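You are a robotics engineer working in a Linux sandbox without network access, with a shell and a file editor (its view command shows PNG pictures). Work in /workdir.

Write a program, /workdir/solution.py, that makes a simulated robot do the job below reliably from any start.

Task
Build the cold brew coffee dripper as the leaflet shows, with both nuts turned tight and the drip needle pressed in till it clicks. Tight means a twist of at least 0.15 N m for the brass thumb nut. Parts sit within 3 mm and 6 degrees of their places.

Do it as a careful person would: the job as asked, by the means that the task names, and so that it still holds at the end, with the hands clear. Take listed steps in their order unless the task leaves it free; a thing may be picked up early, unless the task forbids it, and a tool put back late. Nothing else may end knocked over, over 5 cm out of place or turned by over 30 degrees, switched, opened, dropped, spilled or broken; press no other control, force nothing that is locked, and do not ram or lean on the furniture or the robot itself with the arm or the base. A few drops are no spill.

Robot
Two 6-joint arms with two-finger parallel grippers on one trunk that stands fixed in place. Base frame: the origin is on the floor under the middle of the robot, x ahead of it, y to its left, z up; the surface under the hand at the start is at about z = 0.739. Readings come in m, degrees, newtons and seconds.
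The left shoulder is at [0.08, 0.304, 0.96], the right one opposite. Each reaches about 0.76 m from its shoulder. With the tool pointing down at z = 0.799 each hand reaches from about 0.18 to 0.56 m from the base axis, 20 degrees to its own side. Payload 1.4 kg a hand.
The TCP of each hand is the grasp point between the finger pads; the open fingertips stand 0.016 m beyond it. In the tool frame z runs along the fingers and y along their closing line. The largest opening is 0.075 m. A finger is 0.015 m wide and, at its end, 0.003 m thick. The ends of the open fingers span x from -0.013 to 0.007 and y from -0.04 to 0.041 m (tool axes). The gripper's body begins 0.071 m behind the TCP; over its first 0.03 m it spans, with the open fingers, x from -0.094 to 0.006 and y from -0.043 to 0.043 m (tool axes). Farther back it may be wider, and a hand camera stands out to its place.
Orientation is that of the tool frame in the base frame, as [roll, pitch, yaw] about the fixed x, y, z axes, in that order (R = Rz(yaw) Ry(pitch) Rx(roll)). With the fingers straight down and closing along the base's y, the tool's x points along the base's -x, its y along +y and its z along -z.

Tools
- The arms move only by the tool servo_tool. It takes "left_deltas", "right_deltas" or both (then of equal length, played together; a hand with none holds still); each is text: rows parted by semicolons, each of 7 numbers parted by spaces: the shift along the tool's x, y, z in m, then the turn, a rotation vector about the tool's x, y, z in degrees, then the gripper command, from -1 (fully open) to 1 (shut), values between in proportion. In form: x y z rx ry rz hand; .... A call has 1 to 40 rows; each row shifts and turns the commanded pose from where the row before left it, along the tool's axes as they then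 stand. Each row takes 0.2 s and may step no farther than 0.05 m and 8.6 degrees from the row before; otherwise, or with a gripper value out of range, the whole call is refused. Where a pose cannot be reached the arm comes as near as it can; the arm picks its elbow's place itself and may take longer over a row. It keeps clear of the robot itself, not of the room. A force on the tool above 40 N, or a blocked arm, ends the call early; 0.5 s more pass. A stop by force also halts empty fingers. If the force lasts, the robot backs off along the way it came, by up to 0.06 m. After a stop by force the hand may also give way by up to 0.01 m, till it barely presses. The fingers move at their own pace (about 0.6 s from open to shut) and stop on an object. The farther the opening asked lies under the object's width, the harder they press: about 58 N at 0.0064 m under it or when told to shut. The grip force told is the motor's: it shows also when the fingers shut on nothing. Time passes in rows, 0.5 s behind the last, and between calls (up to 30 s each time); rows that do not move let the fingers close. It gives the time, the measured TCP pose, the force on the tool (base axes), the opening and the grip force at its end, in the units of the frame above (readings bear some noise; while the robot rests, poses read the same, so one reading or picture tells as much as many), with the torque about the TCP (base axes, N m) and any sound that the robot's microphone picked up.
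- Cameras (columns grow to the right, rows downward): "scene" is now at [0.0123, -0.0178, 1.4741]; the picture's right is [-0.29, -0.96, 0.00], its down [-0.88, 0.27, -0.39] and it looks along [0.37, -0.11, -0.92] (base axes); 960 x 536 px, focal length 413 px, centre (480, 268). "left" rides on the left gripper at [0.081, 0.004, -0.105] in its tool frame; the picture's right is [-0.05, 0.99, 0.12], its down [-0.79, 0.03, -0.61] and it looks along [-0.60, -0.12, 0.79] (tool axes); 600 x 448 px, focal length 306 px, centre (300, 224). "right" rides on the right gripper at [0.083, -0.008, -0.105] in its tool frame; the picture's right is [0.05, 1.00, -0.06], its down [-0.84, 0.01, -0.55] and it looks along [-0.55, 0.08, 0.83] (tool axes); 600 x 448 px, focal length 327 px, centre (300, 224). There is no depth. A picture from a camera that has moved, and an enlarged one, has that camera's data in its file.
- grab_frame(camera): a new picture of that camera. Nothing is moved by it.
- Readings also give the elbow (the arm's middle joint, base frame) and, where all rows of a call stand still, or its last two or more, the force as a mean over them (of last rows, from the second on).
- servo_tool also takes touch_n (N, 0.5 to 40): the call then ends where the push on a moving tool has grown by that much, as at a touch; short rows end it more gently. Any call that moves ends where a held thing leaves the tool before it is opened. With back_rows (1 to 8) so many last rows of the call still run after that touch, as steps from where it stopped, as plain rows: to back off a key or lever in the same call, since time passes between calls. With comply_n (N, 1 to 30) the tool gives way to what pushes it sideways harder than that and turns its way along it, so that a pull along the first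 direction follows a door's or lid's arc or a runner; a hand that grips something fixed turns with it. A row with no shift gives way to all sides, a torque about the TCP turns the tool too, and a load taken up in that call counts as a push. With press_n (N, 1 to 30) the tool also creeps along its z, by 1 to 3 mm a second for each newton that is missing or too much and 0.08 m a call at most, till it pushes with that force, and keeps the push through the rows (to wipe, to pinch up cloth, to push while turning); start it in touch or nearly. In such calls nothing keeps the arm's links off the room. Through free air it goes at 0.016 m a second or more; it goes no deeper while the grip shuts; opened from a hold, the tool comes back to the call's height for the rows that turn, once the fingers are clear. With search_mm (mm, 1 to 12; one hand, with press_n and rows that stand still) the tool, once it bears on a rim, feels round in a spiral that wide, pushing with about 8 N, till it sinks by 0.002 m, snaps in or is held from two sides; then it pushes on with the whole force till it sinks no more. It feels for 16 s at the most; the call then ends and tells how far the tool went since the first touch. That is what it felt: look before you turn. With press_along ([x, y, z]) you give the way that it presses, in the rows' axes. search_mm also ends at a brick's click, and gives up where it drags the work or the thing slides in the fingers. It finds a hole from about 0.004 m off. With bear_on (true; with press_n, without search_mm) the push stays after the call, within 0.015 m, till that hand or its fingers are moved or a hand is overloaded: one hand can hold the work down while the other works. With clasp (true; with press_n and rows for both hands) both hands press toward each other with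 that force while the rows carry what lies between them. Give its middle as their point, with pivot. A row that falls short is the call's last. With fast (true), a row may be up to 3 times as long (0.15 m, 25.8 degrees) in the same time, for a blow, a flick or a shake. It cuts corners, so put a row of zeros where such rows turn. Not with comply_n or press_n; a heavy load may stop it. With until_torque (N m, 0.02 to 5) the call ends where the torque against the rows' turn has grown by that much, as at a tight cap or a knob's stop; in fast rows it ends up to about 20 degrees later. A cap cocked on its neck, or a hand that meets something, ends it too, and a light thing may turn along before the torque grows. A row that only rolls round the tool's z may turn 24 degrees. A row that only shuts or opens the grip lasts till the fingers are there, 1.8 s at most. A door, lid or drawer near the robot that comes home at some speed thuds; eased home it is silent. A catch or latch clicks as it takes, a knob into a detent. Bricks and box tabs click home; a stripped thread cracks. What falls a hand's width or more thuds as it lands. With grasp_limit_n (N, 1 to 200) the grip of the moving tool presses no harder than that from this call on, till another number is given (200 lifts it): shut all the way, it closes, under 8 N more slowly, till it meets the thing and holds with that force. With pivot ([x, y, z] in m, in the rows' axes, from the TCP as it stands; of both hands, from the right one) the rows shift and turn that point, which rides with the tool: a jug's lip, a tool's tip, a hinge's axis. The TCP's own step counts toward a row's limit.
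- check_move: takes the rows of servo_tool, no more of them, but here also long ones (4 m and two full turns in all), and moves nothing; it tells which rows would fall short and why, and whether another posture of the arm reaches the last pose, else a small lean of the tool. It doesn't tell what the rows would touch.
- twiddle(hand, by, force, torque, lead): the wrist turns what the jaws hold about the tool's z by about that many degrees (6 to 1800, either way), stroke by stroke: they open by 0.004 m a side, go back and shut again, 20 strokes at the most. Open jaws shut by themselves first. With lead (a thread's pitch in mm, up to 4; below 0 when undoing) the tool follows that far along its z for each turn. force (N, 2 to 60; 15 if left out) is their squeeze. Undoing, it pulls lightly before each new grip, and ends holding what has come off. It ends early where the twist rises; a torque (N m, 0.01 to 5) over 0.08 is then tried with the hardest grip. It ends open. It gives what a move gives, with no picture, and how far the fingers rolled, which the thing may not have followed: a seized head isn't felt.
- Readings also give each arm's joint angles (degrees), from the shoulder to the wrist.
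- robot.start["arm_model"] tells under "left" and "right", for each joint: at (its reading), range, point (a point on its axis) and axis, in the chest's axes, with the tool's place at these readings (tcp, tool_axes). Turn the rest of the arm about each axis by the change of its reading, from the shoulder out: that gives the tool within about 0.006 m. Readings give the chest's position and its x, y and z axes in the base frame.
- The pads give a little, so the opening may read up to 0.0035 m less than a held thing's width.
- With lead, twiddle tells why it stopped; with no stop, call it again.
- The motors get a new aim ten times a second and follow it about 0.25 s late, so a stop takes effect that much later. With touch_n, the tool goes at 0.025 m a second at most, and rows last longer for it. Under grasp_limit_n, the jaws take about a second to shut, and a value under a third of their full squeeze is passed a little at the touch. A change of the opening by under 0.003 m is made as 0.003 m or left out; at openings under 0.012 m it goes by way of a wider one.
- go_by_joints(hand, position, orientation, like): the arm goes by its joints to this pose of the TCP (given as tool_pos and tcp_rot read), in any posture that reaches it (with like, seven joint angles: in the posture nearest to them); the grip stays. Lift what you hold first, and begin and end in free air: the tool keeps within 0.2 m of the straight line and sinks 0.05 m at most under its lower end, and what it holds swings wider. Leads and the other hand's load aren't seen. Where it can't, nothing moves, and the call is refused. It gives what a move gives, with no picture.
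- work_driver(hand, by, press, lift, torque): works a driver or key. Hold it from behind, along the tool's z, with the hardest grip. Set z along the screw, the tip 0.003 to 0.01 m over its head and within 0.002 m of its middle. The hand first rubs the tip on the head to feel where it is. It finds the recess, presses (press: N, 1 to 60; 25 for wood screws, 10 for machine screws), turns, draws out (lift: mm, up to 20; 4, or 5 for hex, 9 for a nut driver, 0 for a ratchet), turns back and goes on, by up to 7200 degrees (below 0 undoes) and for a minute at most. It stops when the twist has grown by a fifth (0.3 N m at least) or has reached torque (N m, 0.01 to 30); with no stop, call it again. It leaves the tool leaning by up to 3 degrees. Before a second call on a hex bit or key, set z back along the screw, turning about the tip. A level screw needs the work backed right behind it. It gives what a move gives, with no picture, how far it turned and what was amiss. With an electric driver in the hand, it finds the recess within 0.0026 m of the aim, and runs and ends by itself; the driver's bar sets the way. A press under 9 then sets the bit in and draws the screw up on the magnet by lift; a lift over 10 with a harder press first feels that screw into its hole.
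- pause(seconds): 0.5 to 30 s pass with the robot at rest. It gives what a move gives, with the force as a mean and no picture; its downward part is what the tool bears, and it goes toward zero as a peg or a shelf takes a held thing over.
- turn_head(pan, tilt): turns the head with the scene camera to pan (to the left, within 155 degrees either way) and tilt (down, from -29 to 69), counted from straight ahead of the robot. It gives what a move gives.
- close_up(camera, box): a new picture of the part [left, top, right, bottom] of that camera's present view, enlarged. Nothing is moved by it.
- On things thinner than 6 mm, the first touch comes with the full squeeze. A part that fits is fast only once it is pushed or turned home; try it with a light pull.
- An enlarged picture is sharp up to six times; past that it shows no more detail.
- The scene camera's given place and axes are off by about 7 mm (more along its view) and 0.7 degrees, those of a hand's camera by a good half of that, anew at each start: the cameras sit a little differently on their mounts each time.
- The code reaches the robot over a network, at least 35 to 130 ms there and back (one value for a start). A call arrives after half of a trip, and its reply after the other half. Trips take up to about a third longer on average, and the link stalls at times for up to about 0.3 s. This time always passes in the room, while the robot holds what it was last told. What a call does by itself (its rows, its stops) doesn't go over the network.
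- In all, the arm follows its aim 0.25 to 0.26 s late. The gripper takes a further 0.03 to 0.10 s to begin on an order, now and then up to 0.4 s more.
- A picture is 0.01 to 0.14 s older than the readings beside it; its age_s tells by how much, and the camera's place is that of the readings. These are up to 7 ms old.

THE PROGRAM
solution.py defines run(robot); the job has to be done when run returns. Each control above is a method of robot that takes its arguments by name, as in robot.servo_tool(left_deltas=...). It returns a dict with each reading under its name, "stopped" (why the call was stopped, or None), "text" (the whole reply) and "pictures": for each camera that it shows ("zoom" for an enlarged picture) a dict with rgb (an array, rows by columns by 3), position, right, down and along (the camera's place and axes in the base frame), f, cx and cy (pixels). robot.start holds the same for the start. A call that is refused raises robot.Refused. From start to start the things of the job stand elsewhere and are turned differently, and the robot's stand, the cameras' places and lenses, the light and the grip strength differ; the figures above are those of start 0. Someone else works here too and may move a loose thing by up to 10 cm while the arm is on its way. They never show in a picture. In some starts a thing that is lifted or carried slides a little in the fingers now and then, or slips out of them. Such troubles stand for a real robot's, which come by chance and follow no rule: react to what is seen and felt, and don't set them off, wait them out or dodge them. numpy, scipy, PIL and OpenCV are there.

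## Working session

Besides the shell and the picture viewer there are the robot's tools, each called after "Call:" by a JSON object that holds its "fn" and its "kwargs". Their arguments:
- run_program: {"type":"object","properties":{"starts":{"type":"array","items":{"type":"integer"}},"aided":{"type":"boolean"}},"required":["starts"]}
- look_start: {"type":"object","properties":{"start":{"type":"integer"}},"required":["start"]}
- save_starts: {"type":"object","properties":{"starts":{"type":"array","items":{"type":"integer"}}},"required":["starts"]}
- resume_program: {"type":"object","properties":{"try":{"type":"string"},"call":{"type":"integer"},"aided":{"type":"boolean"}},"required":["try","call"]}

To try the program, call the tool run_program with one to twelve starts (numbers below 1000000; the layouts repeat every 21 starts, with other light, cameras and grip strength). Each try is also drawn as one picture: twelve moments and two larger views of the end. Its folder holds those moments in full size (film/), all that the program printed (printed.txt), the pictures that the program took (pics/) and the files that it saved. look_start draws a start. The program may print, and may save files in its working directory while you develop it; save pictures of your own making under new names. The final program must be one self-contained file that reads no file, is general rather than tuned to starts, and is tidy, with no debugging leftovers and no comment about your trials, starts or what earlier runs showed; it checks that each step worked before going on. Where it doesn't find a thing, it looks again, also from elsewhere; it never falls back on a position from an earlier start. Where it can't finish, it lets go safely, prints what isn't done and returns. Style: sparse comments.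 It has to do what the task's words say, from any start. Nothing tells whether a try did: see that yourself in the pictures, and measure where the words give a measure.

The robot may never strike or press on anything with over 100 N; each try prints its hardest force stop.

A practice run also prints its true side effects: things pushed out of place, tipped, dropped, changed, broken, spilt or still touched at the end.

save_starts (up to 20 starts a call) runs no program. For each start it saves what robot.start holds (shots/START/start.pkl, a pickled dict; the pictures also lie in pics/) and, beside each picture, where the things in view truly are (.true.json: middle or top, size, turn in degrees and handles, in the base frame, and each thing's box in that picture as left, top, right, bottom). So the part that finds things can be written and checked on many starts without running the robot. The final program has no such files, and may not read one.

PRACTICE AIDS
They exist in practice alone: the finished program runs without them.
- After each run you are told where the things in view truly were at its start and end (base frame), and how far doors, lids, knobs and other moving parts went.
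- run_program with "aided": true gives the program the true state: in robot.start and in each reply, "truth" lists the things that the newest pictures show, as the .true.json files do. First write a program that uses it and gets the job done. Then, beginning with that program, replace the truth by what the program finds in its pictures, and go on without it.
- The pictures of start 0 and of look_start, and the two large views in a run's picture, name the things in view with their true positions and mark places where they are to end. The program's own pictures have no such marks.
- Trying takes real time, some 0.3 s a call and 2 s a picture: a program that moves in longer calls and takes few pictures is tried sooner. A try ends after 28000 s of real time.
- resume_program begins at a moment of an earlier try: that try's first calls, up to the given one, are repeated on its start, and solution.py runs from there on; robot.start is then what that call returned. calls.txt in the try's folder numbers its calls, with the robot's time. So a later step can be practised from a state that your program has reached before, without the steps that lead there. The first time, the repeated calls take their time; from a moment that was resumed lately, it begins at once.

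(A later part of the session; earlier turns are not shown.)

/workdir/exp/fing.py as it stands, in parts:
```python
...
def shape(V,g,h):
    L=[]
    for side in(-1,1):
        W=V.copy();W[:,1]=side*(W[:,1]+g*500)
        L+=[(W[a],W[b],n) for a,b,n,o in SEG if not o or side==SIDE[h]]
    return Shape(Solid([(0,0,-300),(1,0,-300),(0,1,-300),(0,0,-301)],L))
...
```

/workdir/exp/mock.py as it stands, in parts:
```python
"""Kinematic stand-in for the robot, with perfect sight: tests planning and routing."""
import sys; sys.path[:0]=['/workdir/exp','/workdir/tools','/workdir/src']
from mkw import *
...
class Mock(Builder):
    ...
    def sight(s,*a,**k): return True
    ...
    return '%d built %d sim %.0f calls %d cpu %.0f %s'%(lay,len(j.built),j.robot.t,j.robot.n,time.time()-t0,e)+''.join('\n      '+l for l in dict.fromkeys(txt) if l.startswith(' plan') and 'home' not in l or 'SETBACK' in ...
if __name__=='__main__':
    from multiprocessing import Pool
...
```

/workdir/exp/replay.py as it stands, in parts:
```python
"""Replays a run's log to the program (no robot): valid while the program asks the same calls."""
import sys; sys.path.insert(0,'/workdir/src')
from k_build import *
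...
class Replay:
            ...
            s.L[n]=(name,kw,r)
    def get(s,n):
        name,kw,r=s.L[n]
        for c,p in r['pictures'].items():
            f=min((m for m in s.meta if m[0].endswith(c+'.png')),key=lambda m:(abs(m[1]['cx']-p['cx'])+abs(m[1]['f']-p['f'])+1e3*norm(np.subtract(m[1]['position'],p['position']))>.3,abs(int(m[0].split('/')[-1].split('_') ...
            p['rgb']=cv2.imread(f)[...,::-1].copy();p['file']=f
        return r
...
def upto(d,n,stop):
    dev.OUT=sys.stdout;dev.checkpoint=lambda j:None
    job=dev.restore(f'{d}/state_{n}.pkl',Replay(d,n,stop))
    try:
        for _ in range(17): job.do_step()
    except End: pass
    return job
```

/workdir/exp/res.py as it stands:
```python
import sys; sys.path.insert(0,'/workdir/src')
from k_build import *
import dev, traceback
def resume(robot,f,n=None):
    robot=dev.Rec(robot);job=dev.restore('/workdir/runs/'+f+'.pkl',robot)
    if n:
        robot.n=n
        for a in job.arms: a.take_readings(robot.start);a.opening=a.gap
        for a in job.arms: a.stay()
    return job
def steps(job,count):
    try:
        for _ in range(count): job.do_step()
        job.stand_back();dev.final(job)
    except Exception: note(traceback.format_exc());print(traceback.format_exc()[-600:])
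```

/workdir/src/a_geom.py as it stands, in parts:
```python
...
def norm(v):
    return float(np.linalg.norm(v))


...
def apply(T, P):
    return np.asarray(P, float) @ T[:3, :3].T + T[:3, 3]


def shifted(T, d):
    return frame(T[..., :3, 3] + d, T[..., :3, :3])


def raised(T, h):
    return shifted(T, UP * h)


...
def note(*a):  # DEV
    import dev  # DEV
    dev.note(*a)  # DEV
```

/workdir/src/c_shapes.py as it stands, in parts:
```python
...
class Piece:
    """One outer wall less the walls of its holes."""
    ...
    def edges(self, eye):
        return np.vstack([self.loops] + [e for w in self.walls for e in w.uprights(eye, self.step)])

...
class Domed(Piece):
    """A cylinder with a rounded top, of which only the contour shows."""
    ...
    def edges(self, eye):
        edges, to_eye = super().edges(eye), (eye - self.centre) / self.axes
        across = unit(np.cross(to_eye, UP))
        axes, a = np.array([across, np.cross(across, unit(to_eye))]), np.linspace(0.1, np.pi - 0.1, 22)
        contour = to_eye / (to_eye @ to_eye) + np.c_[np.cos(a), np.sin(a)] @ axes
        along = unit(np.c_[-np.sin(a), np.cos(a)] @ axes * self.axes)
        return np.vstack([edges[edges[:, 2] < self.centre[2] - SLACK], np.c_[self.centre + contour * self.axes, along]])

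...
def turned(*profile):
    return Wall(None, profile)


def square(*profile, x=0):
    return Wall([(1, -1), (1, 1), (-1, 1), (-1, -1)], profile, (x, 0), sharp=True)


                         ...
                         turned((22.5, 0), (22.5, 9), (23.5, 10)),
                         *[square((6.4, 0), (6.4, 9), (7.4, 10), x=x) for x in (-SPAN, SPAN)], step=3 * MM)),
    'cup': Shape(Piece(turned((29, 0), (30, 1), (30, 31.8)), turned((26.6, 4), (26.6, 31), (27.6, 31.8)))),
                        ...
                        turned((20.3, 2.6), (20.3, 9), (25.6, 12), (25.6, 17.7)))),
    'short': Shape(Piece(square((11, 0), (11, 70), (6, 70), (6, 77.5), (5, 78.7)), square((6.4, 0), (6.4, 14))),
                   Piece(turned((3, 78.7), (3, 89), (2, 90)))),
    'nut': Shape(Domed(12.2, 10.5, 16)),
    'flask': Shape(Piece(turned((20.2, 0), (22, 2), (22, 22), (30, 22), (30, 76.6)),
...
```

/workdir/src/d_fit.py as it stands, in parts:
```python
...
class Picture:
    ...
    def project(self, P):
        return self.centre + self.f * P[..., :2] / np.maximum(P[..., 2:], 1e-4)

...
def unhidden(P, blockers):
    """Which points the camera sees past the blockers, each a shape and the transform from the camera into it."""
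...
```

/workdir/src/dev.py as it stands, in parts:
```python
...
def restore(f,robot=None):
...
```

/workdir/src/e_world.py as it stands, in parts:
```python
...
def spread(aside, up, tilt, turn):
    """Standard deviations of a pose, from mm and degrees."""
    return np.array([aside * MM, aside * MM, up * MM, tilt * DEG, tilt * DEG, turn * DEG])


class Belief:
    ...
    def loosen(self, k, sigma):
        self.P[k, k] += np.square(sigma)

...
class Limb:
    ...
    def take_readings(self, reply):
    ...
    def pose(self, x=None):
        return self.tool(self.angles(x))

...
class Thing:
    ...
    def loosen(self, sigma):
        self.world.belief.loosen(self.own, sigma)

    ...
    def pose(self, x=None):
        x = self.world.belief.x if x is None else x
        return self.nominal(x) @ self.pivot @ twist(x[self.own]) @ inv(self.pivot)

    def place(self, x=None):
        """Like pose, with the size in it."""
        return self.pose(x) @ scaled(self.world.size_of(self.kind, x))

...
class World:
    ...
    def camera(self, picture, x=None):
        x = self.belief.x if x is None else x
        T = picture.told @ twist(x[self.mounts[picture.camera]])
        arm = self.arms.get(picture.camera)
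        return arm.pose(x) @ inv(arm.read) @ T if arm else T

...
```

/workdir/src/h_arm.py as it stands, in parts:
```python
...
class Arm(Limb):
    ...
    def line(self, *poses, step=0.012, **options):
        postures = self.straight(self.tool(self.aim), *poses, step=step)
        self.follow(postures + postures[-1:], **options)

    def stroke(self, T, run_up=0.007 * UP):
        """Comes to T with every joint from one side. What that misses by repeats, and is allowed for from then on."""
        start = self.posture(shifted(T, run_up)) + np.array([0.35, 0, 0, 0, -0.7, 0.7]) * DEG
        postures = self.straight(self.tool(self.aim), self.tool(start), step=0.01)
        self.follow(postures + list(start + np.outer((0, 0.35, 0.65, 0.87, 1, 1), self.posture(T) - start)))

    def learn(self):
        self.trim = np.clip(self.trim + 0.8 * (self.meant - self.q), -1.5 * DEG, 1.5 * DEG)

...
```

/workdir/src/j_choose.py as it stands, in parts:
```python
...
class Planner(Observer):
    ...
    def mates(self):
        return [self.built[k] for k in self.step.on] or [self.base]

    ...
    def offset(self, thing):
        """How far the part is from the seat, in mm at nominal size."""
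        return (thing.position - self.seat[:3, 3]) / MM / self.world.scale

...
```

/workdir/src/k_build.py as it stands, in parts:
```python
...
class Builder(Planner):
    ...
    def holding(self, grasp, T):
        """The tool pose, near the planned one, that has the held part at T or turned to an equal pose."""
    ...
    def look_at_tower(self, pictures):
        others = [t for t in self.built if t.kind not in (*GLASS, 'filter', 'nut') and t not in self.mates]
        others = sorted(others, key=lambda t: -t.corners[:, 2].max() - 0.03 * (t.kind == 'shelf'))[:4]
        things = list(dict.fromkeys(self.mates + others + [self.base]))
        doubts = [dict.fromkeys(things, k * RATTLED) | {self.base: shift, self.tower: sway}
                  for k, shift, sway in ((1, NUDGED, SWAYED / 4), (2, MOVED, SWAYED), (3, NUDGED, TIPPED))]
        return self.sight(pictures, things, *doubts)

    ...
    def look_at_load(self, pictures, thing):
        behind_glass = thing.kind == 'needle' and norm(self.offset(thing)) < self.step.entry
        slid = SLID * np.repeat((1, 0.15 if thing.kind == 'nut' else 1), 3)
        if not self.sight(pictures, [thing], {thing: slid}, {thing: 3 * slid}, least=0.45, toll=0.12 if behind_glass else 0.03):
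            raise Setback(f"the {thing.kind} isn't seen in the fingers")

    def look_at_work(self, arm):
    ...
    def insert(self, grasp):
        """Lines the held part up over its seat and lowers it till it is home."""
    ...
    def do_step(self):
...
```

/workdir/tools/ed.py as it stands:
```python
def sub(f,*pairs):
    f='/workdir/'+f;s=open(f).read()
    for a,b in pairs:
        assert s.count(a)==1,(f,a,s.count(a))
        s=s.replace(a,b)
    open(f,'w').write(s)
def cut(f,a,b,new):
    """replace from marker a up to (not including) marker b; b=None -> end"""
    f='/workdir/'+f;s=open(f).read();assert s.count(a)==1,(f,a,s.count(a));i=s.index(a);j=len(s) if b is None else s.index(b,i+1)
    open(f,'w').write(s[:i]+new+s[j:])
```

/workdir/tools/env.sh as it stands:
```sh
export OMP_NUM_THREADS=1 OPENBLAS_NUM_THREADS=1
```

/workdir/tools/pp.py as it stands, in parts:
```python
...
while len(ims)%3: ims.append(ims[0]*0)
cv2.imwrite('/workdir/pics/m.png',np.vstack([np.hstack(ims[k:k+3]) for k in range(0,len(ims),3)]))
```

```bash
cd /workdir && . tools/env.sh && python - <<'E'
import sys; sys.path.insert(0,'tools')
from ed import *
sub('exp/replay.py',("""    def get(s,n):
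        name,kw,r=s.L[n]
        for c,p in r['pictures'].items():
            f=min((m for m in s.meta if m[0].endswith(c+'.png')),key=lambda m:(abs(m[1]['cx']-p['cx'])+abs(m[1]['f']-p['f'])+1e3*norm(np.subtract(m[1]['position'],p['position']))>.3,abs(int(m[0].split('/')[-1].split('_')[0])-n*1.2)))[0]
""","""        s.zoom=dict(zip([n for n in sorted(s.L)[::-1] if s.L[n][0]=='close_up'],[f for f in files[::-1] if f.endswith('zoom.png')]))
    def get(s,n):
        name,kw,r=s.L[n]
        for c,p in r['pictures'].items():
            f=s.zoom[n] if n in s.zoom else min((m for m in s.meta if m[0].endswith(c+'.png')),key=lambda m:(abs(m[1]['cx']-p['cx'])+abs(m[1]['f']-p['f'])+1e3*norm(np.subtract(m[1]['position'],p['position']))>.3,abs(int(m[0].split('/')[-1].split('_')[0])-n*1.2)))[0]
"""))
E
cat > exp/nz.py <<'E'
import sys; sys.path[:0]=['/workdir/exp','/workdir/src']
from replay import *
def zoom(w,p,things,centre,half=.02,N=700):
    C=w.camera(p);c=p.project(apply(inv(C),centre));k=N/(2*p.f*half/apply(inv(C),centre)[2])
    M=np.array([[k,0,N/2-k*c[0]],[0,k,N/2-k*c[1]]]);im=cv2.warpAffine(p.rgb,M,(N,N),flags=cv2.INTER_CUBIC);im2=im.copy()
    for t,col in zip(things,((0,255,0),(255,0,255),(0,255,255))):
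        T=t.place();eye=apply(np.linalg.inv(T),C[:3,3]);e=t.shape.edges(eye);P=apply(inv(C)@T,e[:,:3])
        P=P[unhidden(P,[(o.shape,np.linalg.inv(o.place())@C) for o in things])]
        for u in p.project(P): cv2.circle(im2,tuple(((M@np.r_[u,1])*8).astype(int).tolist()),12,col,-1,cv2.LINE_AA,3)
    return np.hstack([im,im2])
if __name__=='__main__':
    d='runs/'+sys.argv[1];n=int(sys.argv[2])
    R=Replay(d,n,9999);job=dev.restore(d+f'/state_{n}.pkl',R);dev.OUT=sys.stdout;dev.sighted=lambda *a:None
    pics=[Picture(R.get(k)['pictures']['zoom'],R.L[k][1]['camera']) for k in (n-1,n)]
    w=job.world;nut=job.built[12];post=job.built[10];sh=job.tower.top_shelf
    job.sight(pics,[nut,sh],{nut:spread(1,1,.3,0)});print(apply(inv(sh.pose()),nut.position)/w.scale/MM)
    cv2.imwrite('pics/m.png',np.vstack([zoom(w,pics[0],[nut,sh],nut.middle),zoom(w,pics[1],[nut,sh],nut.middle)])[...,::-1])
E
awk -F/ '$1>=345 && $1<=400' runs/043_start444/say.txt | grep -v -e settle | cut -c1-150 | head -60
```

```text
345/508/748   down 9.5 [-1.64 -0.26 8.93] [6.1 -1.9 1.5]
346/509/755   down 2.5 [-0.35 -0.3 2.26] [5.9 -2.4 1.7]
347/511/761   down -1.5 [-0.1 -0.18 0.2 ] [4.3 -2.6 5.2]
351/514/769     sight#122 short,short,dish,shelf,long,long,base 0.77 0.75/397 0.76/924 z2 4 d [-0.45 0.43 0.49]
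351/514/769     sight#123 shelf 0.77 0.76/311 0.80/244 z2 1 d [-0.16 -0.1 0.22]
351/514/769   seated True [-0.1 -0.07 0.17] 0.0222
351/514/769 == checkpoint 12 s 0.9315 table 0.7395 real 769 cpu 56 {'servo_tool': 606, 'turn_head': 1, 'pause': 1, 'grab_frame': 6, 'close_up': 100}
351/514/769    truth s 0.935 [0.414, 0.225, 0.752] -99 dish [-1.  1.] [184.  202.1] t0; filter [-0.  1.] [131.6 180.7] t0; glass [-0.  1.] [127.3 190.
351/514/771 plan nut 1.78 left [-57. 38. 107. 19. -0. -0.] lean 16 16 home
354/522/778     sight#124 nut 0.74 0.71 0.82/60 0.79/24 z2 1 d [-0.34 -0.81 0.63]
358/529/784  gap 21.9 22.7 [0.38 -0.64 -0.2 ]
362/536/795     sight#125 short,shelf,short,dish,shelf,base 0.79 0.74/512 0.80/1028 z2 11 d [-0.47 -1.46 -0.63]
362/536/795     sight#126 nut 0.70 0.71 0.84/39 0.82/27 z2 1 d [1.36 -0.68 -0.92]
366/540/802     sight#127 short,shelf,short,dish,shelf,base 0.79 0.73/412 0.79/991 z2 6 d [0.5 0.64 0.8 ]
366/540/802     sight#128 nut 0.71 0.73 0.88/40 0.80/29 z2 1 d [0.34 -0.16 0.5 ]
366/540/802   lined up [-1.38 -0.48 7.67] 3.39
369/542/808     sight#129 short,shelf,short,dish,shelf,base 0.79 0.72/452 0.80/958 z2 2 d [0.08 0.18 -0.16]
369/542/808     sight#130 nut 0.69 0.65 0.62 0.88/39 0.62/29 z2 7 d [0.16 -0.14 -0.5 ]
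369/542/808   lined up [0.8 -0.95 8.23] 1.1
372/545/814     sight#131 short,shelf,short,dish,shelf,base 0.80 0.74/450 0.81/954 z2 1 d [0.23 -0.04 0.1 ]
372/545/814     sight#132 nut 0.72 0.73 0.91/41 0.75/28 z2 0 d [0.19 0.02 0.51]
372/545/814   lined up [0.13 0.26 9.83] 0.402
373/548/818   down 1.5 [0.88 -0.05 4.62] [0. 0. 1.4]
377/550/828     sight#133 short,shelf,base 0.80 0.77/290 0.83/577 z2 1 d [-0.03 -0.15 -0.36]
377/550/828   pressed: caught? False True 0.00591
380/552/832     sight#134 short,shelf,short,dish,shelf,base 0.80 0.75/485 0.81/1005 z2 2 d [0.28 0.2 0.02]
380/552/832     sight#135 nut 0.72 0.68 0.88/41 0.68/25 z2 3 d [0.35 -0.03 -0.17]
380/552/832 SETBACK Setback('the nut has shifted in the fingers')
383/556/837 leaving nut 4.68 True
386/558/842     sight#136 short,shelf,short,dish,shelf,base 0.80 0.74/527 0.81/1004 z2 1 d [0.12 -0.07 0.03]
386/558/842     sight#137 nut 0.72 0.73 0.88/39 0.81/30 z2 1 d [-0.41 -0.12 -0.02]
390/562/849     sight#138 short,shelf,short,dish,shelf,base 0.80 0.74/455 0.80/957 z2 2 d [0.22 0.15 0.05]
390/562/849     sight#139 nut 0.73 0.71 0.87/40 0.74/30 z2 1 d [0.06 0.13 -0.09]
390/562/849   lined up [-0.61 0.12 8.29] 0.614
391/564/854   down 1.5 [0.13 -0.66 1.34] [1.8 -0.2 -0.6]
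392/566/860   down -1.5 [1.63 -0.73 0.1 ] [7.3 -2.9 4.1]
396/569/870     sight#140 short,shelf,short,dish,shelf,base 0.78 0.71/352 0.79/960 z2 2 d [-0.06 0.15 -0.13]
396/569/870     sight#141 nut 0.73 0.70 0.77/60 0.79/53 z2 1 d [-0.06 -0.07 0.44]
396/569/870   seated True [0.01 -0.09 0.27] 0.0114
396/569/871 screw left lean 16 sweep 128
399/574/876     sight#142 short,shelf,short,dish,shelf,base 0.79 0.74/535 0.80/1150 z2 4 d [0.19 -0.33 -0.27]
399/574/876     sight#143 nut 0.75 0.78/60 0.82/60 z2 0 d [-0.12 0.04 0.13]
399/574/876   seated True [-0.08 -0.06 0.37] 0.0194
399/574/876    truth s 0.935 [0.414, 0.225, 0.752] -99 nut [71.  0.] [241.7 257.8] t0; dish [-1.  1.] [184.  202.1] t0; filter [-0.  1.] [131.6 180.7]
```

```bash
cd /workdir && . tools/env.sh && cat > /tmp/a.py <<'E'
import sys; sys.path[:0]=['/workdir/exp','/workdir/src']
from nz import *
d='runs/043_start444'
R=Replay(d,471,9999);dev.OUT=sys.stdout;dev.sighted=lambda *a:None
rows=[]
for n in (396,399):
    job=dev.restore(d+'/state_471.pkl',R);w=job.world;nut=job.built[12];post=job.built[9];sh=job.tower.top_shelf
    for a in job.arms: a.take_readings(R.L[n-2][2])
    pics=[Picture(R.get(k)['pictures']['zoom'],R.L[k][1]['camera']) for k in (n-1,n)]
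    nut.local=raised(nut.local,6*MM);job.built.pop()
    job.tower.loosen(SWAYED);job.look_at_tower(pics);job.look_at_tower(pics)
    for _ in range(2):
        nut.loosen(spread(2,2,0,0));job.sight(pics,[nut]);print(job.offset(nut))
    rows.append(zoom(w,pics[0],[nut,post,sh],nut.middle))
cv2.imwrite('pics/m.png',np.vstack(rows)[...,::-1])
E
timeout 200 python /tmp/a.py
```

```text
[0.05 0.22 0.5 ]
[0.02 0.21 0.57]
[0.33 0.31 0.93]
[0.31 0.29 0.96]
```

View /workdir/pics/m.png

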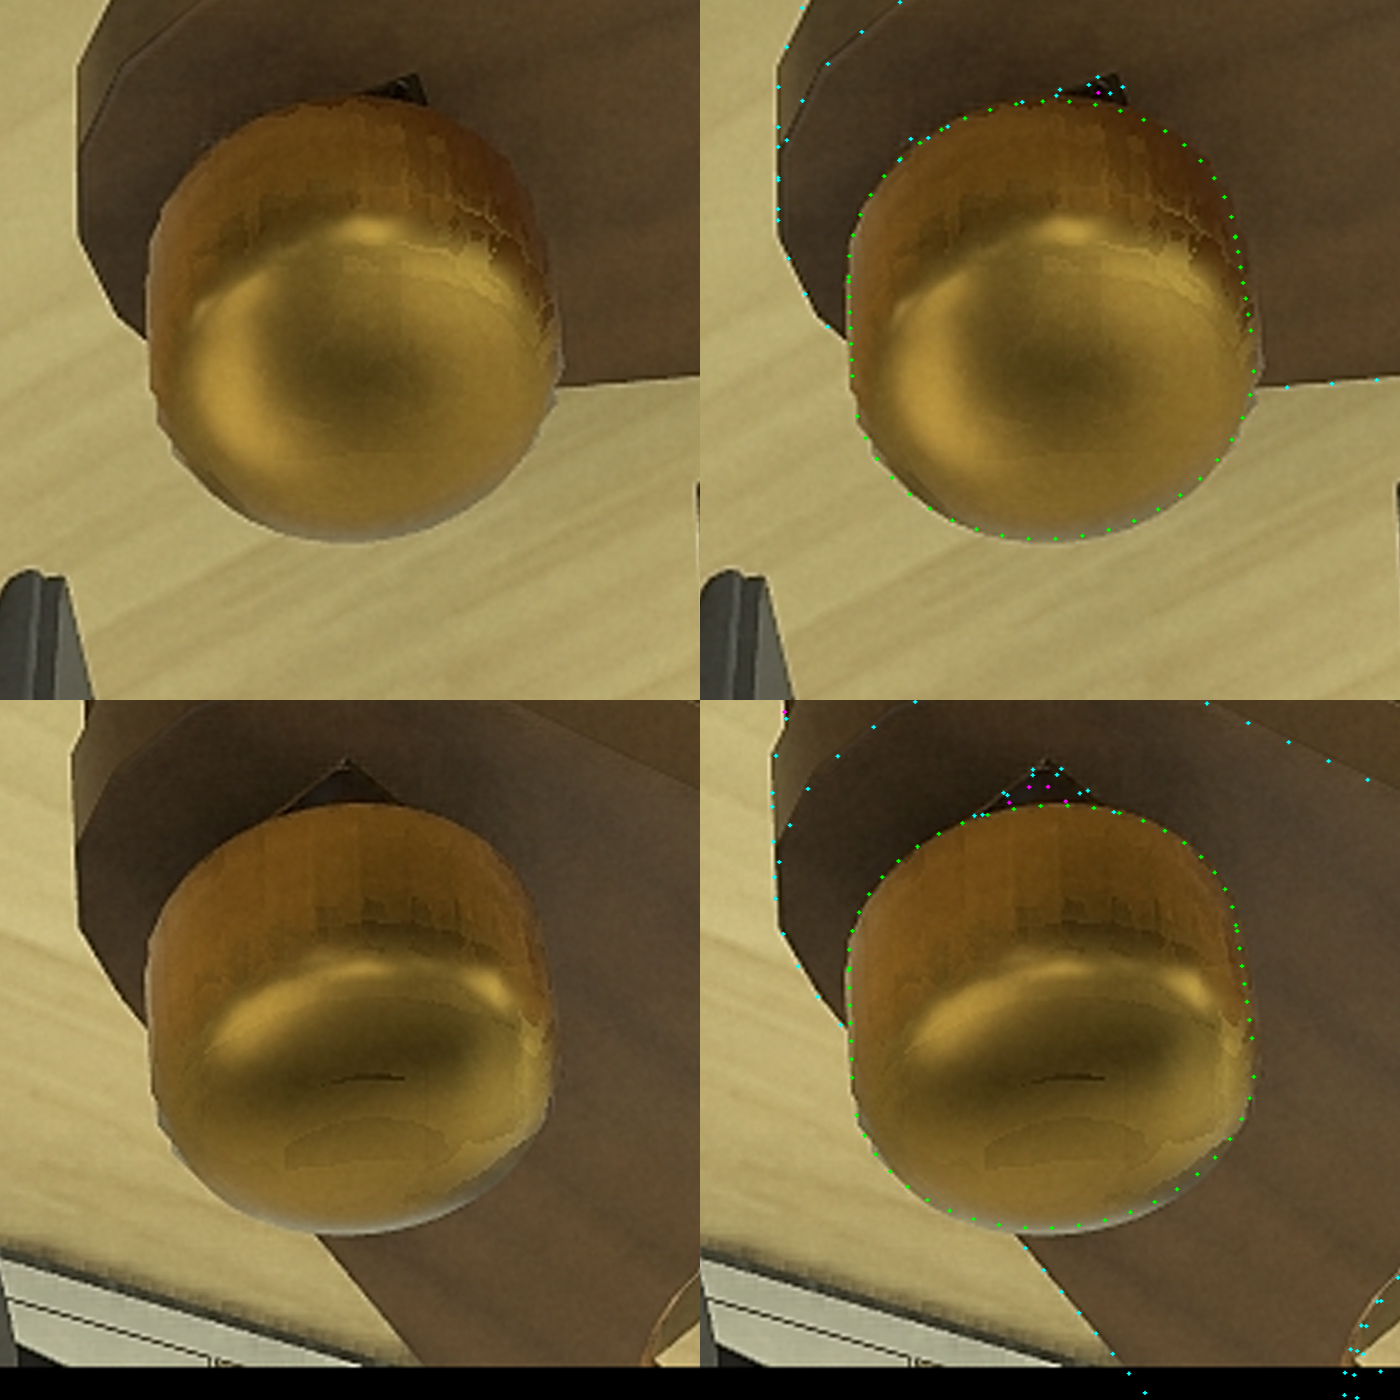

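```bash
cd /workdir && . tools/env.sh && python - <<'E'
import sys; sys.path.insert(0,'tools')
from ed import *
sub('src/c_shapes.py',("Domed(12.2, 10.5, 16)","Domed(12.4, 11, 16)"),("square((6.4, 0), (6.4, 9), (7.4, 10), x=x)","square((6.6, 0), (6.6, 9), (7.6, 10), x=x)"),
("(6, 70), (6, 77.5), (5, 78.7))","(6, 70), (6, 77), (5, 78))"),("Piece(turned((3, 78.7), (3, 89), (2, 90))))","Piece(turned((3, 78), (3, 89), (2, 90)), step=0.7 * MM))"))
E
cat > solution.py <<'E'
import sys; sys.path[:0]=['/workdir/exp','/workdir/src']
from res import *
def insert(self,grasp):
    arm, thing, step, size = grasp.arm, grasp.arm.load, self.step, MM * self.world.scale
    offset = partial(self.offset, thing)
    def over(height, aside=0): return shifted(self.holding(grasp, raised(self.seat, height * size)), aside)
    self.look_at_work(arm);arm.line(over(14))
    for k in range(3):
        arm.stroke(over(9.5));self.look_at_work(arm);note('lined',offset());arm.learn()
    for a in [(0,0),(1,0),(-1,0),(0,1),(0,-1),(-2,0),(-1,1),(-1,-1),(1,1),(2,0),(0,2),(-2,1),(-3,0),(0,0),(1,-1),(-1,2)]:
        a=np.r_[a,0]*MM
        arm.stroke(over(7,a));self.look_at_work(arm);o=offset()
        arm.line(over(3.3,a),step=.0015);note('TAP',a[:2]/MM,o,offset(),arm.force)
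    raise dev.Done
Builder.insert=insert
def run(robot):
    job=resume(robot,'043_start444/state_471')
    try: steps(job,1)
    except dev.Done: pass
E
```

```text
(no output)
```

Call:
{"fn": "resume_program", "kwargs": {"try": "043_start444", "call": 471, "aided": true}}

```text
start 444: the program ran to its end; ended at 832 s after 83 calls; force stops 0; side effects: ct nut1 is still touched; picture: runs/046_start444/film.png
truly, at the start (base frame, m): dripper base middle [0.414, 0.225, 0.752], turned -99.0 degrees; long post middle [0.571, 0.521, 0.818], turned 96.0 degrees; short post middle [0.574, 0.478, 0.8], turned 180.0 degrees; long post middle [0.568, 0.564, 0.818], turned -167.0 degrees; short post middle [0.578, 0.435, 0.8], turned 84.0 degrees; dripper shelf middle [0.437, 0.076, 0.76], turned 154.0 degrees; dripper shelf middle [0.433, -0.058, 0.76], turned 0.0 degrees; cork cup middle [0.261, 0.57, 0.755], turned 171.0 degrees; coffee beaker middle [0.393, 0.367, 0.78], turned 24.0 degrees; beaker funnel middle [0.643, -0.036, 0.751], turned 33.0 degrees; amber grounds glass middle [0.452, 0.402, 0.769], turned 154.0 degrees; steel filter middle [0.582, 0.275, 0.763], turned -39.0 degrees; shower dish middle [0.339, 0.52, 0.748], turned 106.0 degrees; blue water flask middle [0.592, 0.18, 0.776], turned 140.0 degrees; flask lid middle [0.566, -0.245, 0.747], turned -30.0 degrees; brass thumb nut middle [0.28, -0.034, 0.748], turned -11.0 degrees
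truly, at the end (base frame, m): dripper base middle [0.414, 0.225, 0.752], turned -99.0 degrees; long post middle [0.404, 0.159, 0.825], turned 78.0 degrees; short post middle [0.424, 0.292, 0.927], turned 172.0 degrees; long post middle [0.425, 0.292, 0.825], turned 171.0 degrees; short post middle [0.404, 0.159, 0.927], turned 77.0 degrees; dripper shelf middle [0.415, 0.225, 0.88], turned 81.0 degrees; dripper shelf middle [0.414, 0.226, 0.955], turned 81.0 degrees; cork cup middle [0.414, 0.226, 0.766], turned 105.0 degrees; coffee beaker middle [0.413, 0.226, 0.795], turned 0.0 degrees; beaker funnel middle [0.414, 0.227, 0.838], turned 49.0 degrees; amber grounds glass middle [0.415, 0.225, 0.888], turned 127.0 degrees; steel filter middle [0.415, 0.225, 0.886], turned -19.0 degrees; shower dish middle [0.416, 0.226, 0.921], turned 56.0 degrees; blue water flask middle [0.592, 0.18, 0.776], turned 140.0 degrees; flask lid middle [0.566, -0.245, 0.747], turned -30.0 degrees; brass thumb nut middle [0.404, 0.159, 0.968], turned -29.0 degrees
```

```bash
cd /workdir && grep -e TAP -e lined -e gap -e Trace -e Error runs/046_start444/say.txt | cut -c1-130
```

```text
476/744/11  gap 21.6 22.7 [-1.21 1.1 0.34]
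484/756/36 lined [-2.02 1.95 5.82]
487/759/42 lined [-0.65 0.08 7.04]
490/761/48 lined [0.73 -0.61 11.26]
494/766/58 TAP [0. 0.] [0.53 0.69 9.04] [0.5 0.8 5.42] [-0.3 0.9 1. ]
498/771/67 TAP [1. 0.] [1.44 0.35 8.16] [1.95 0.11 5.72] [1.3 0.2 2.6]
502/775/75 TAP [-1. 0.] [-0.67 0.59 9. ] [-1.33 0.62 5.48] [4.7 0.5 2.3]
506/779/85 TAP [0. 1.] [0.3 0.93 11.21] [0.83 1.76 5.31] [-1.3 0.5 2.6]
510/784/97 TAP [0. -1.] [0.13 -0.13 8.85] [0.97 -1.53 4.91] [2.2 0.6 2.5]
514/788/107 TAP [-2. 0.] [-2.78 0.34 8.34] [-3.12 0.06 6.03] [4.9 1. 2.1]
518/792/116 TAP [-1. 1.] [-1. -0.86 10.63] [-1.11 1.24 5.71] [-2.6 -0.7 0.3]
522/797/125 TAP [-1. -1.] [-1.28 1.8 7.36] [-0.38 -0.7 6.14] [2.5 0.9 1.8]
526/801/135 TAP [1. 1.] [1.06 1.18 6.72] [2.97 1.83 5.01] [2.7 -0.2 3.3]
530/806/147 TAP [2. 0.] [1.74 0.19 7.26] [3.02 0.15 4.96] [2.2 -0.4 2.5]
534/810/157 TAP [0. 2.] [0.4 2.29 10.02] [0.04 2.16 6.1 ] [6.2 -0.2 2.7]
538/814/166 TAP [-2. 1.] [-1.77 1.72 9.54] [-1.6 1.27 6.54] [4.7 0.8 2. ]
542/818/175 TAP [-3. 0.] [-2.74 0.24 9.77] [-3.49 0.1 7.39] [-5.9 1.2 -3.6]
546/823/184 TAP [0. 0.] [-0.08 0.04 6.6 ] [0.33 -0.14 4.64] [1.7 -0.3 2.2]
550/827/195 TAP [1. -1.] [2.41 -0.54 7.67] [2.87 -0.6 4.53] [-4.7 1.2 -1.5]
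554/832/205 TAP [-1. 2.] [-1.57 2.81 9.37] [-1.21 2.56 6.56] [1.8 0.3 2.3]
```

```bash
cd /workdir && cat > solution.py <<'E'
import sys; sys.path[:0]=['/workdir/exp','/workdir/src']
from res import *
def insert(self,grasp):
    arm, thing, step, size = grasp.arm, grasp.arm.load, self.step, MM * self.world.scale
    offset = partial(self.offset, thing)
    def over(height, aside=0): return shifted(self.holding(grasp, raised(self.seat, height * size)), aside)
    self.look_at_work(arm);arm.line(over(14))
    for k in range(2):
        arm.stroke(over(9.5));self.look_at_work(arm);note('lined',offset())
    for a in [(0,0),(1,0),(-1,0),(0,1),(0,-1),(-2,0),(-1,1),(-1,-1),(1,1),(2,0),(0,2),(-2,1),(0,0),(1,-1),(0,-2)]:
        a=np.r_[a,0]*MM
        arm.stroke(over(12,a));o1=offset();arm.line(over(6.5,a),step=.0013);self.look_at_work(arm);o=offset();zs=[]
        for h in (4.5,3.3,2.2):
            arm.line(over(h,a),step=.0013);zs.append(offset())
            if offset()[2]<3.4: break
        note('TAP',a[:2]/MM,o1,o,*zs,'IN' if offset()[2]<3.8 else '')
    raise dev.Done
Builder.insert=insert
def run(robot):
    job=resume(robot,'043_start444/state_471')
    try: steps(job,1)
    except dev.Done: pass
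E
```

```text
(no output)
```

Call:
{"fn": "resume_program", "kwargs": {"try": "043_start444", "call": 471, "aided": true}}

```text
start 444: the program ran to its end; ended at 871 s after 110 calls; force stops 0; side effects: ct nut1 is still touched; picture: runs/047_start444/film.png
truly, at the start (base frame, m): dripper base middle [0.414, 0.225, 0.752], turned -99.0 degrees; long post middle [0.571, 0.521, 0.818], turned 96.0 degrees; short post middle [0.574, 0.478, 0.8], turned 180.0 degrees; long post middle [0.568, 0.564, 0.818], turned -167.0 degrees; short post middle [0.578, 0.435, 0.8], turned 84.0 degrees; dripper shelf middle [0.437, 0.076, 0.76], turned 154.0 degrees; dripper shelf middle [0.433, -0.058, 0.76], turned 0.0 degrees; cork cup middle [0.261, 0.57, 0.755], turned 171.0 degrees; coffee beaker middle [0.393, 0.367, 0.78], turned 24.0 degrees; beaker funnel middle [0.643, -0.036, 0.751], turned 33.0 degrees; amber grounds glass middle [0.452, 0.402, 0.769], turned 154.0 degrees; steel filter middle [0.582, 0.275, 0.763], turned -39.0 degrees; shower dish middle [0.339, 0.52, 0.748], turned 106.0 degrees; blue water flask middle [0.592, 0.18, 0.776], turned 140.0 degrees; flask lid middle [0.566, -0.245, 0.747], turned -30.0 degrees; brass thumb nut middle [0.28, -0.034, 0.748], turned -11.0 degrees
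truly, at the end (base frame, m): dripper base middle [0.414, 0.225, 0.752], turned -99.0 degrees; long post middle [0.404, 0.159, 0.825], turned 79.0 degrees; short post middle [0.424, 0.292, 0.927], turned 172.0 degrees; long post middle [0.424, 0.292, 0.825], turned 171.0 degrees; short post middle [0.404, 0.159, 0.927], turned 78.0 degrees; dripper shelf middle [0.414, 0.225, 0.88], turned 81.0 degrees; dripper shelf middle [0.414, 0.226, 0.955], turned 82.0 degrees; cork cup middle [0.414, 0.226, 0.766], turned 105.0 degrees; coffee beaker middle [0.413, 0.226, 0.795], turned 0.0 degrees; beaker funnel middle [0.414, 0.227, 0.838], turned 49.0 degrees; amber grounds glass middle [0.415, 0.226, 0.888], turned 126.0 degrees; steel filter middle [0.415, 0.226, 0.886], turned -21.0 degrees; shower dish middle [0.415, 0.225, 0.921], turned 57.0 degrees; blue water flask middle [0.592, 0.18, 0.776], turned 140.0 degrees; flask lid middle [0.566, -0.245, 0.747], turned -30.0 degrees; brass thumb nut middle [0.404, 0.159, 0.968], turned -29.0 degrees
```

```bash
cd /workdir && grep -e TAP -e lined -e gap -e Trace -e Error runs/047_start444/say.txt | cut -c1-170
```

```text
476/744/10  gap 21.6 22.7 [0.03 1.3 -0.33]
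484/756/36 lined [-1.85 1.87 5.53]
487/758/43 lined [-2.07 0.55 7.31]
494/767/74 TAP [0. 0.] [-2.66 0.3 7.72] [-0.29 0.13 4.92] [2.86 -0.02 4.98] [3.98 -0.12 4.6 ] [4.99 -0.13 4.45] 
501/776/109 TAP [1. 0.] [-0.64 0.03 7.64] [2.11 0.47 4.78] [3.1 0.48 4.61] [5.34 1.23 4.59] [8.47 0.64 4.68] 
508/785/141 TAP [-1. 0.] [-3.32 0.08 11.8 ] [1.42 -1.36 8.16] [-2.58 -1.18 4.67] [-2.05 -0.15 4.54] [-2.71 -0.03 2.55] IN
515/793/163 TAP [0. 1.] [-2.8 2.07 11.01] [-1.36 1.4 8.6 ] [-1.55 1.49 5.23] [-1.4 1.48 4.32] [-0.9 1.45 3.26] IN
520/799/176 TAP [0. -1.] [-1.08 -0.03 12.99] [-2.13 -0.58 7.07] [-1.63 -0.94 3.15] IN
527/807/201 TAP [-2. 0.] [-3.95 -0.73 12.61] [-4.16 0.2 7.15] [-3.13 0.08 4.67] [-2.98 0.02 4.58] [-0.09 -0.14 4.74] 
534/815/228 TAP [-1. 1.] [-3.22 0.63 11.67] [-3.25 1.12 5.67] [0.1 0.87 4.6 ] [2.69 0.64 4.57] [4.04 0.44 4.5 ] 
541/823/257 TAP [-1. -1.] [-2.5 -0.17 11.19] [-3.08 -0.67 5.77] [-1. -0.92 4.3 ] [-0.34 -0.95 4.34] [2.25 -1.06 4.21] 
546/829/280 TAP [1. 1.] [-0.01 0.36 10.15] [-0.8 0.09 5.29] [-0.66 0.88 1.62] IN
551/835/305 TAP [2. 0.] [0.66 1.75 7.79] [-0.44 0.93 3.55] [-0.19 0.09 2.2 ] IN
558/844/335 TAP [0. 2.] [-1.64 1.35 11.48] [-1.68 2.54 8.65] [-1.73 2.35 4.52] [-1.73 2.34 4.5 ] [-0.06 2.77 4.63] 
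565/852/359 TAP [-2. 1.] [-4.48 2.62 10.42] [-4.07 0.78 7.76] [-4.14 0.71 4.93] [-2.92 0.63 4.55] [-0.03 0.58 4.64] 
570/858/382 TAP [0. 0.] [-2.12 0.4 7.57] [-1.76 0.01 3.93] [-1.01 -0.16 2.8 ] IN
575/864/405 TAP [1. -1.] [-1.73 -1.03 6.6 ] [-0.92 -0.87 1.74] [0.72 -0.52 0.61] IN
581/871/432 TAP [0. -2.] [-3.02 -2.13 9.38] [-1.97 -2.37 5.63] [-1.58 -1.47 4.85] [-1.36 -1.25 2.3 ] IN
```

```bash
cd /workdir && . tools/env.sh && cat > exp/nb.py <<'E'
import sys; sys.path[:0]=['/workdir/exp','/workdir/src']
from nz import *
d='runs/047_start444'
R=Replay(d,471,9999);dev.OUT=open('/tmp/o.txt','w');dev.sighted=lambda *a:None;dev.checkpoint=lambda j:None
def start():
    R.n=471;R.stop=479;job=dev.restore('runs/043_start444/state_471.pkl',R)
    try: job.do_step()
    except End: pass
    return job
def looks(job,a,b):
    for n in range(a,b):
        name,kw,r=R.L[n]
        if 'left_tool_pos' in r:
            for arm in job.arms: arm.take_readings(r)
        if name=='close_up' and kw['camera']=='scene':
            yield n,[Picture(R.get(k)['pictures']['zoom'],R.L[k][1]['camera']) for k in (n-1,n)]
if __name__=='__main__':
    job=start();w=job.world;nut=w.arms['left'].load;post=job.mates[0];sh=job.tower.top_shelf
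    for n,pics in looks(job,480,488):
        print(n,job.offset(nut),end=' ');job.look_at_tower(pics);print(job.offset(nut),end=' ');job.look_at_load(pics,nut);print(job.offset(nut))
    cv2.imwrite('pics/m.png',np.vstack([zoom(w,p,[nut,post,sh],nut.position,.022) for p in pics])[...,::-1])
E
timeout 200 python exp/nb.py
```

```text
480 [-1.31 -0.21 19.67] [-1.54 -0.42 20.04] [-0.44 -0.24 21.42]
484 [-1.93  0.95  5.58] [-1.88  1.87  5.54] [-1.85  1.87  5.53]
487 [-2.19  0.75  6.65] [-2.09  0.67  7.29] [-2.07  0.55  7.31]
```

View /workdir/pics/m.png

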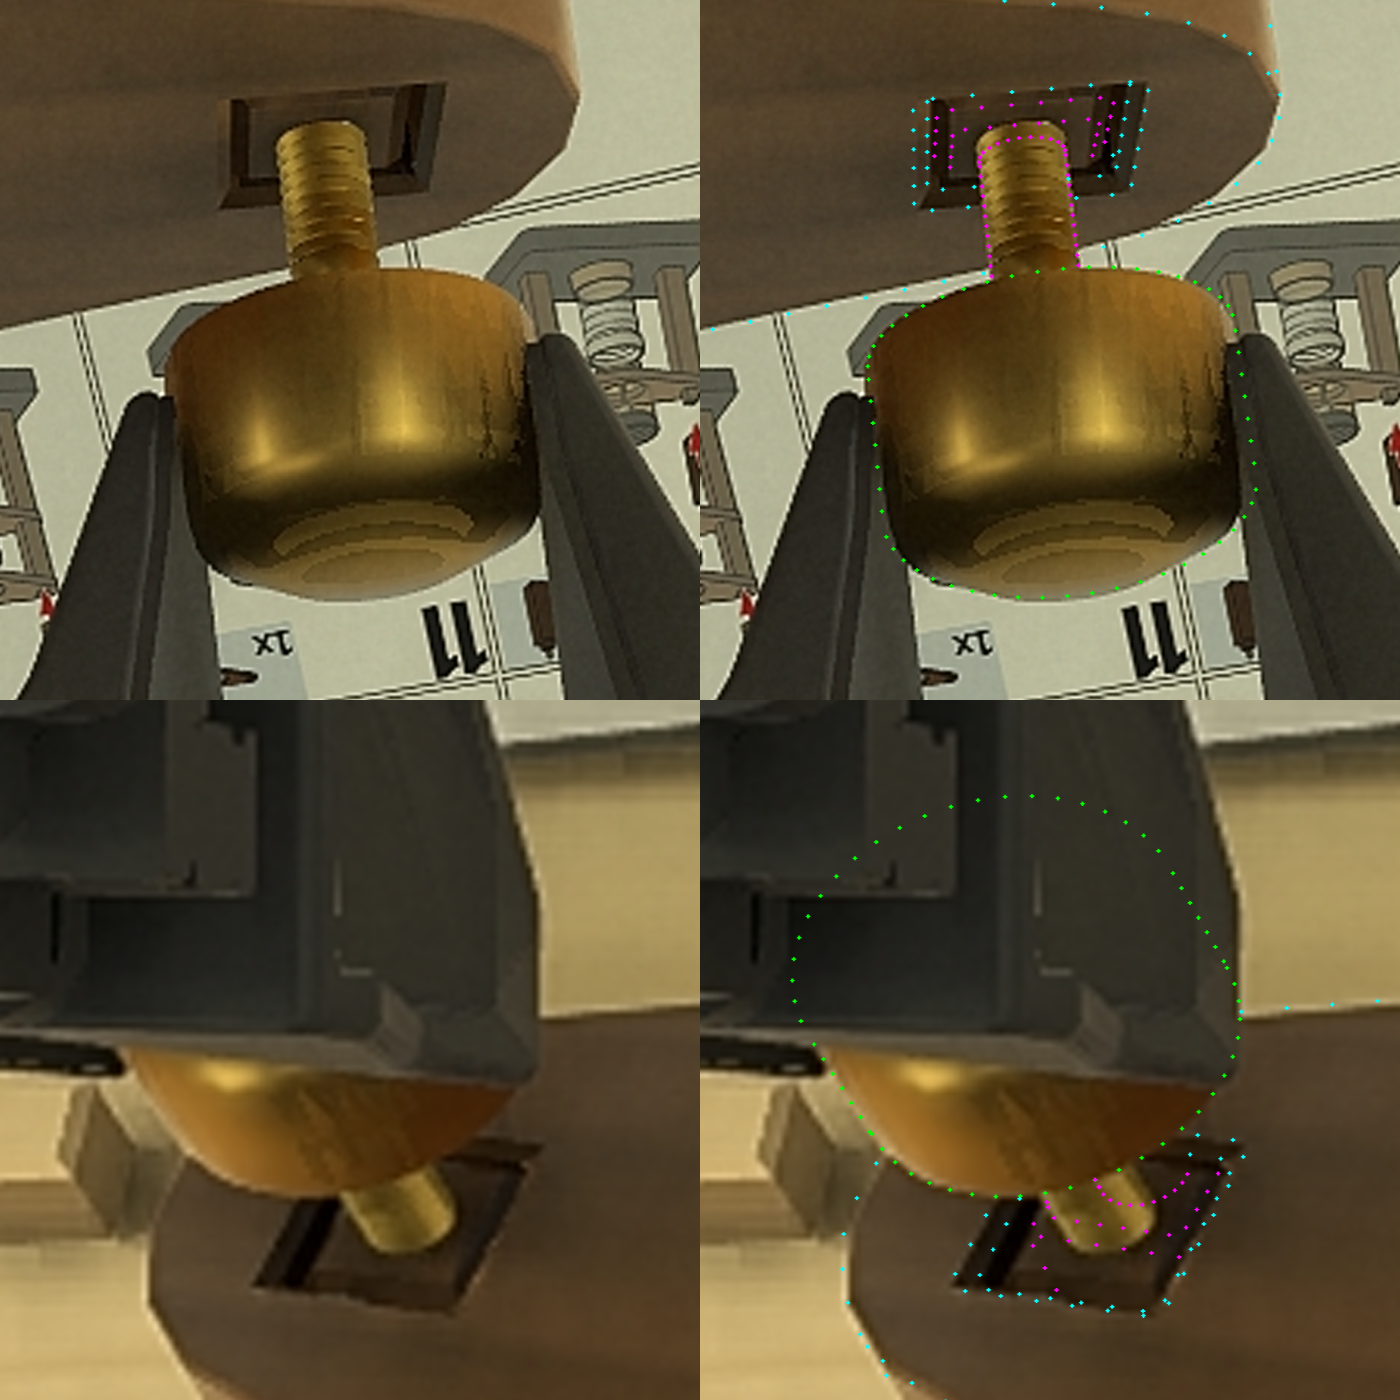

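```bash
cd /workdir && . tools/env.sh && cat > /tmp/a.py <<'E'
import sys; sys.path[:0]=['/workdir/exp','/workdir/src']
from nb import *
import glob
job=start();w=job.world;nut=w.arms['left'].load;post=job.mates[0];sh=job.tower.top_shelf
def rel(job,i,j,z):
    p=apply(inv(job.built[j].pose()),apply(job.built[i].place(),UP*z*MM))[:2]/MM/job.world.scale;p[0]-=72*np.sign(p[0]);return p
for n,pics in looks(job,480,581):
    job.look_at_tower(pics);job.look_at_load(pics,nut);print(n,job.offset(nut),rel(job,10,11,78),rel(job,10,11,90))
for f in sorted(glob.glob('runs/0[34]*/state_*.pkl')):
    try: j=dev.restore(f)
    except Exception as e: continue
    if len(j.built) in (12,13): print(f,len(j.built),rel(j,3,5,140),rel(j,4,5,140),rel(j,9,11,78),rel(j,10,11,78))
E
timeout 400 python /tmp/a.py
```

```text
480 [-0.44 -0.24 21.42] [ 0.17 -5.68] [ 0.23 -6.51]
484 [-1.85  1.87  5.53] [ 0.16 -5.64] [ 0.22 -6.45]
487 [-2.07  0.55  7.31] [ 0.17 -5.61] [ 0.22 -6.42]
491 [-0.29  0.13  4.92] [ 0.31 -3.08] [ 0.42 -3.55]
498 [2.11 0.47 4.78] [ 0.29 -2.68] [ 0.4  -3.09]
505 [ 1.42 -1.36  8.16] [ 0.3 -0.7] [ 0.39 -0.79]
512 [-1.36  1.4   8.6 ] [ 0.22 -0.52] [ 0.28 -0.58]
519 [-2.13 -0.58  7.07] [ 0.2 -0.5] [ 0.26 -0.55]
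524 [-4.16  0.2   7.15] [ 0.17 -0.48] [ 0.23 -0.53]
531 [-3.25  1.12  5.67] [ 0.16 -0.47] [ 0.22 -0.52]
538 [-3.08 -0.67  5.77] [ 0.17 -0.46] [ 0.22 -0.51]
545 [-0.8   0.09  5.29] [ 0.17 -0.44] [ 0.22 -0.49]
550 [-0.44  0.93  3.55] [ 0.55 -0.37] [ 0.65 -0.47]
555 [-1.68  2.54  8.65] [0.33 0.07] [0.4  0.01]
562 [-4.07  0.78  7.76] [0.27 0.11] [0.33 0.05]
569 [-1.76  0.01  3.93] [0.25 0.14] [0.31 0.07]
574 [-0.92 -0.87  1.74] [0.24 0.12] [0.3  0.05]
579 [-1.97 -2.37  5.63] [0.24 0.09] [0.3  0.03]
runs/032_start16/state_466.pkl 12 [0.72 0.33] [-1.21 -1.07] [-0.48  0.46] [-0.16  0.93]
runs/032_start16/state_521.pkl 13 [0.9  0.43] [ 0.9  -0.22] [-0.37  0.21] [-0.24  0.16]
runs/033_start220/state_382.pkl 12 [ 0.03 -0.17] [-0.47  0.14] [-0.09 -0.28] [0.64 0.33]
runs/033_start220/state_524.pkl 13 [-0.34 -1.68] [-0.82  1.09] [-0.57 -0.04] [-1.36  0.94]
runs/033_start226/state_364.pkl 12 [-0.34 -0.19] [-0.13 -0.21] [-0.72  0.11] [0.51 0.07]
runs/033_start226/state_464.pkl 13 [-0.7   0.61] [-0.56 -0.58] [ 0.87 -0.29] [3.29 1.71]
runs/034_start223/state_343.pkl 12 [-0.09 -0.01] [ 0.03 -0.04] [-0.06  0.09] [-0.02  0.15]
runs/034_start223/state_466.pkl 13 [ 0.11 -0.14] [0.22 0.53] [-0.83  0.18] [-0.5   0.64]
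runs/034_start224/state_331.pkl 12 [-0.28  0.06] [-0.26 -0.32] [-0.22  0.25] [-0.08 -0.37]
runs/034_start224/state_435.pkl 13 [-0.69 -0.89] [-0.61  0.36] [ 1.3 -0.8] [0.91 1.67]
runs/034_start229/state_333.pkl 12 [-0.07 -0.11] [-0.33 -0.28] [-0.03  0.33] [-0.04  0.15]
runs/034_start229/state_437.pkl 13 [-0.46 -0.94] [-0.7  0.3] [-0.32  0.01] [ 0.21 -0.65]
runs/038_start319/state_357.pkl 12 [ 0.13 -0.05] [ 0.08 -0.16] [0.51 0.39] [-0.34 -0.23]
runs/038_start319/state_455.pkl 13 [ 0.33 -0.15] [0.28 0.87] [0.39 0.11] [-0.13 -0.05]
runs/038_start323/state_349.pkl 12 [-0.54  0.29] [-0.3   0.33] [ 0.52 -0.09] [ 0.02 -0.09]
runs/038_start323/state_444.pkl 13 [-0.1 -0.4] [0.14 0.05] [0.23 0.15] [0.53 0.57]
runs/040_start211/state_336.pkl 12 [0.33 0.27] [0.16 0.39] [0.13 0.28] [-0.1  -0.25]
runs/040_start211/state_457.pkl 13 [ 0.   -0.46] [-0.17  1.11] [0.89 0.29] [ 0.19 -0.08]
runs/040_start320/state_443.pkl 12 [-0.36 -0.24] [ 0.13 -0.12] [ 0.63 -0.17] [-0.5  -0.35]
runs/040_start321/state_391.pkl 12 [ 0.2  -0.41] [-0.16 -0.22] [0.65 0.12] [-0.64 -0.13]
runs/040_start321/state_494.pkl 13 [-0.01 -0.88] [-0.36  3.36] [ 0.58 -0.03] [-0.75  1.06]
runs/040_start323/state_315.pkl 12 [ 0.33 -0.34] [0.12 0.04] [-0.38  0.22] [ 0.05 -0.13]
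runs/040_start323/state_405.pkl 13 [ 0.17 -0.31] [-0.03  0.56] [-0.47 -0.22] [0.53 0.69]
runs/041_start420/state_418.pkl 12 [0.08 0.17] [-0.43 -0.11] [0.07 0.1 ] [-0.61  0.28]
runs/041_start420/state_441.pkl 13 [0.08 0.17] [-0.43 -0.12] [0.07 0.3 ] [-0.66  0.22]
runs/041_start423/state_578.pkl 12 [-0.02  0.03] [ 0.28 -0.04] [0.09 0.19] [-0.4   0.24]
runs/041_start423/state_599.pkl 13 [-0.01  0.04] [ 0.27 -0.04] [0.07 0.21] [-0.44  0.25]
runs/043_start444/state_351.pkl 12 [-0.11  0.02] [ 0.65 -0.25] [-0.36 -0.33] [0.52 0.18]
runs/043_start444/state_471.pkl 13 [ 0.53 -0.67] [1.29 0.12] [-0.61  0.54] [ 0.23 -5.95]
runs/045_start444/state_471.pkl 13 [ 0.53 -0.67] [1.29 0.12] [-0.61  0.54] [ 0.23 -5.95]
runs/045_start444/state_491.pkl 13 [ 0.49 -0.61] [1.24 0.3 ] [-0.71  0.41] [-0.06 -5.35]
runs/046_start444/state_471.pkl 13 [ 0.53 -0.67] [1.29 0.12] [-0.61  0.54] [ 0.23 -5.95]
runs/047_start444/state_471.pkl 13 [ 0.53 -0.67] [1.29 0.12] [-0.61  0.54] [ 0.23 -5.95]
```

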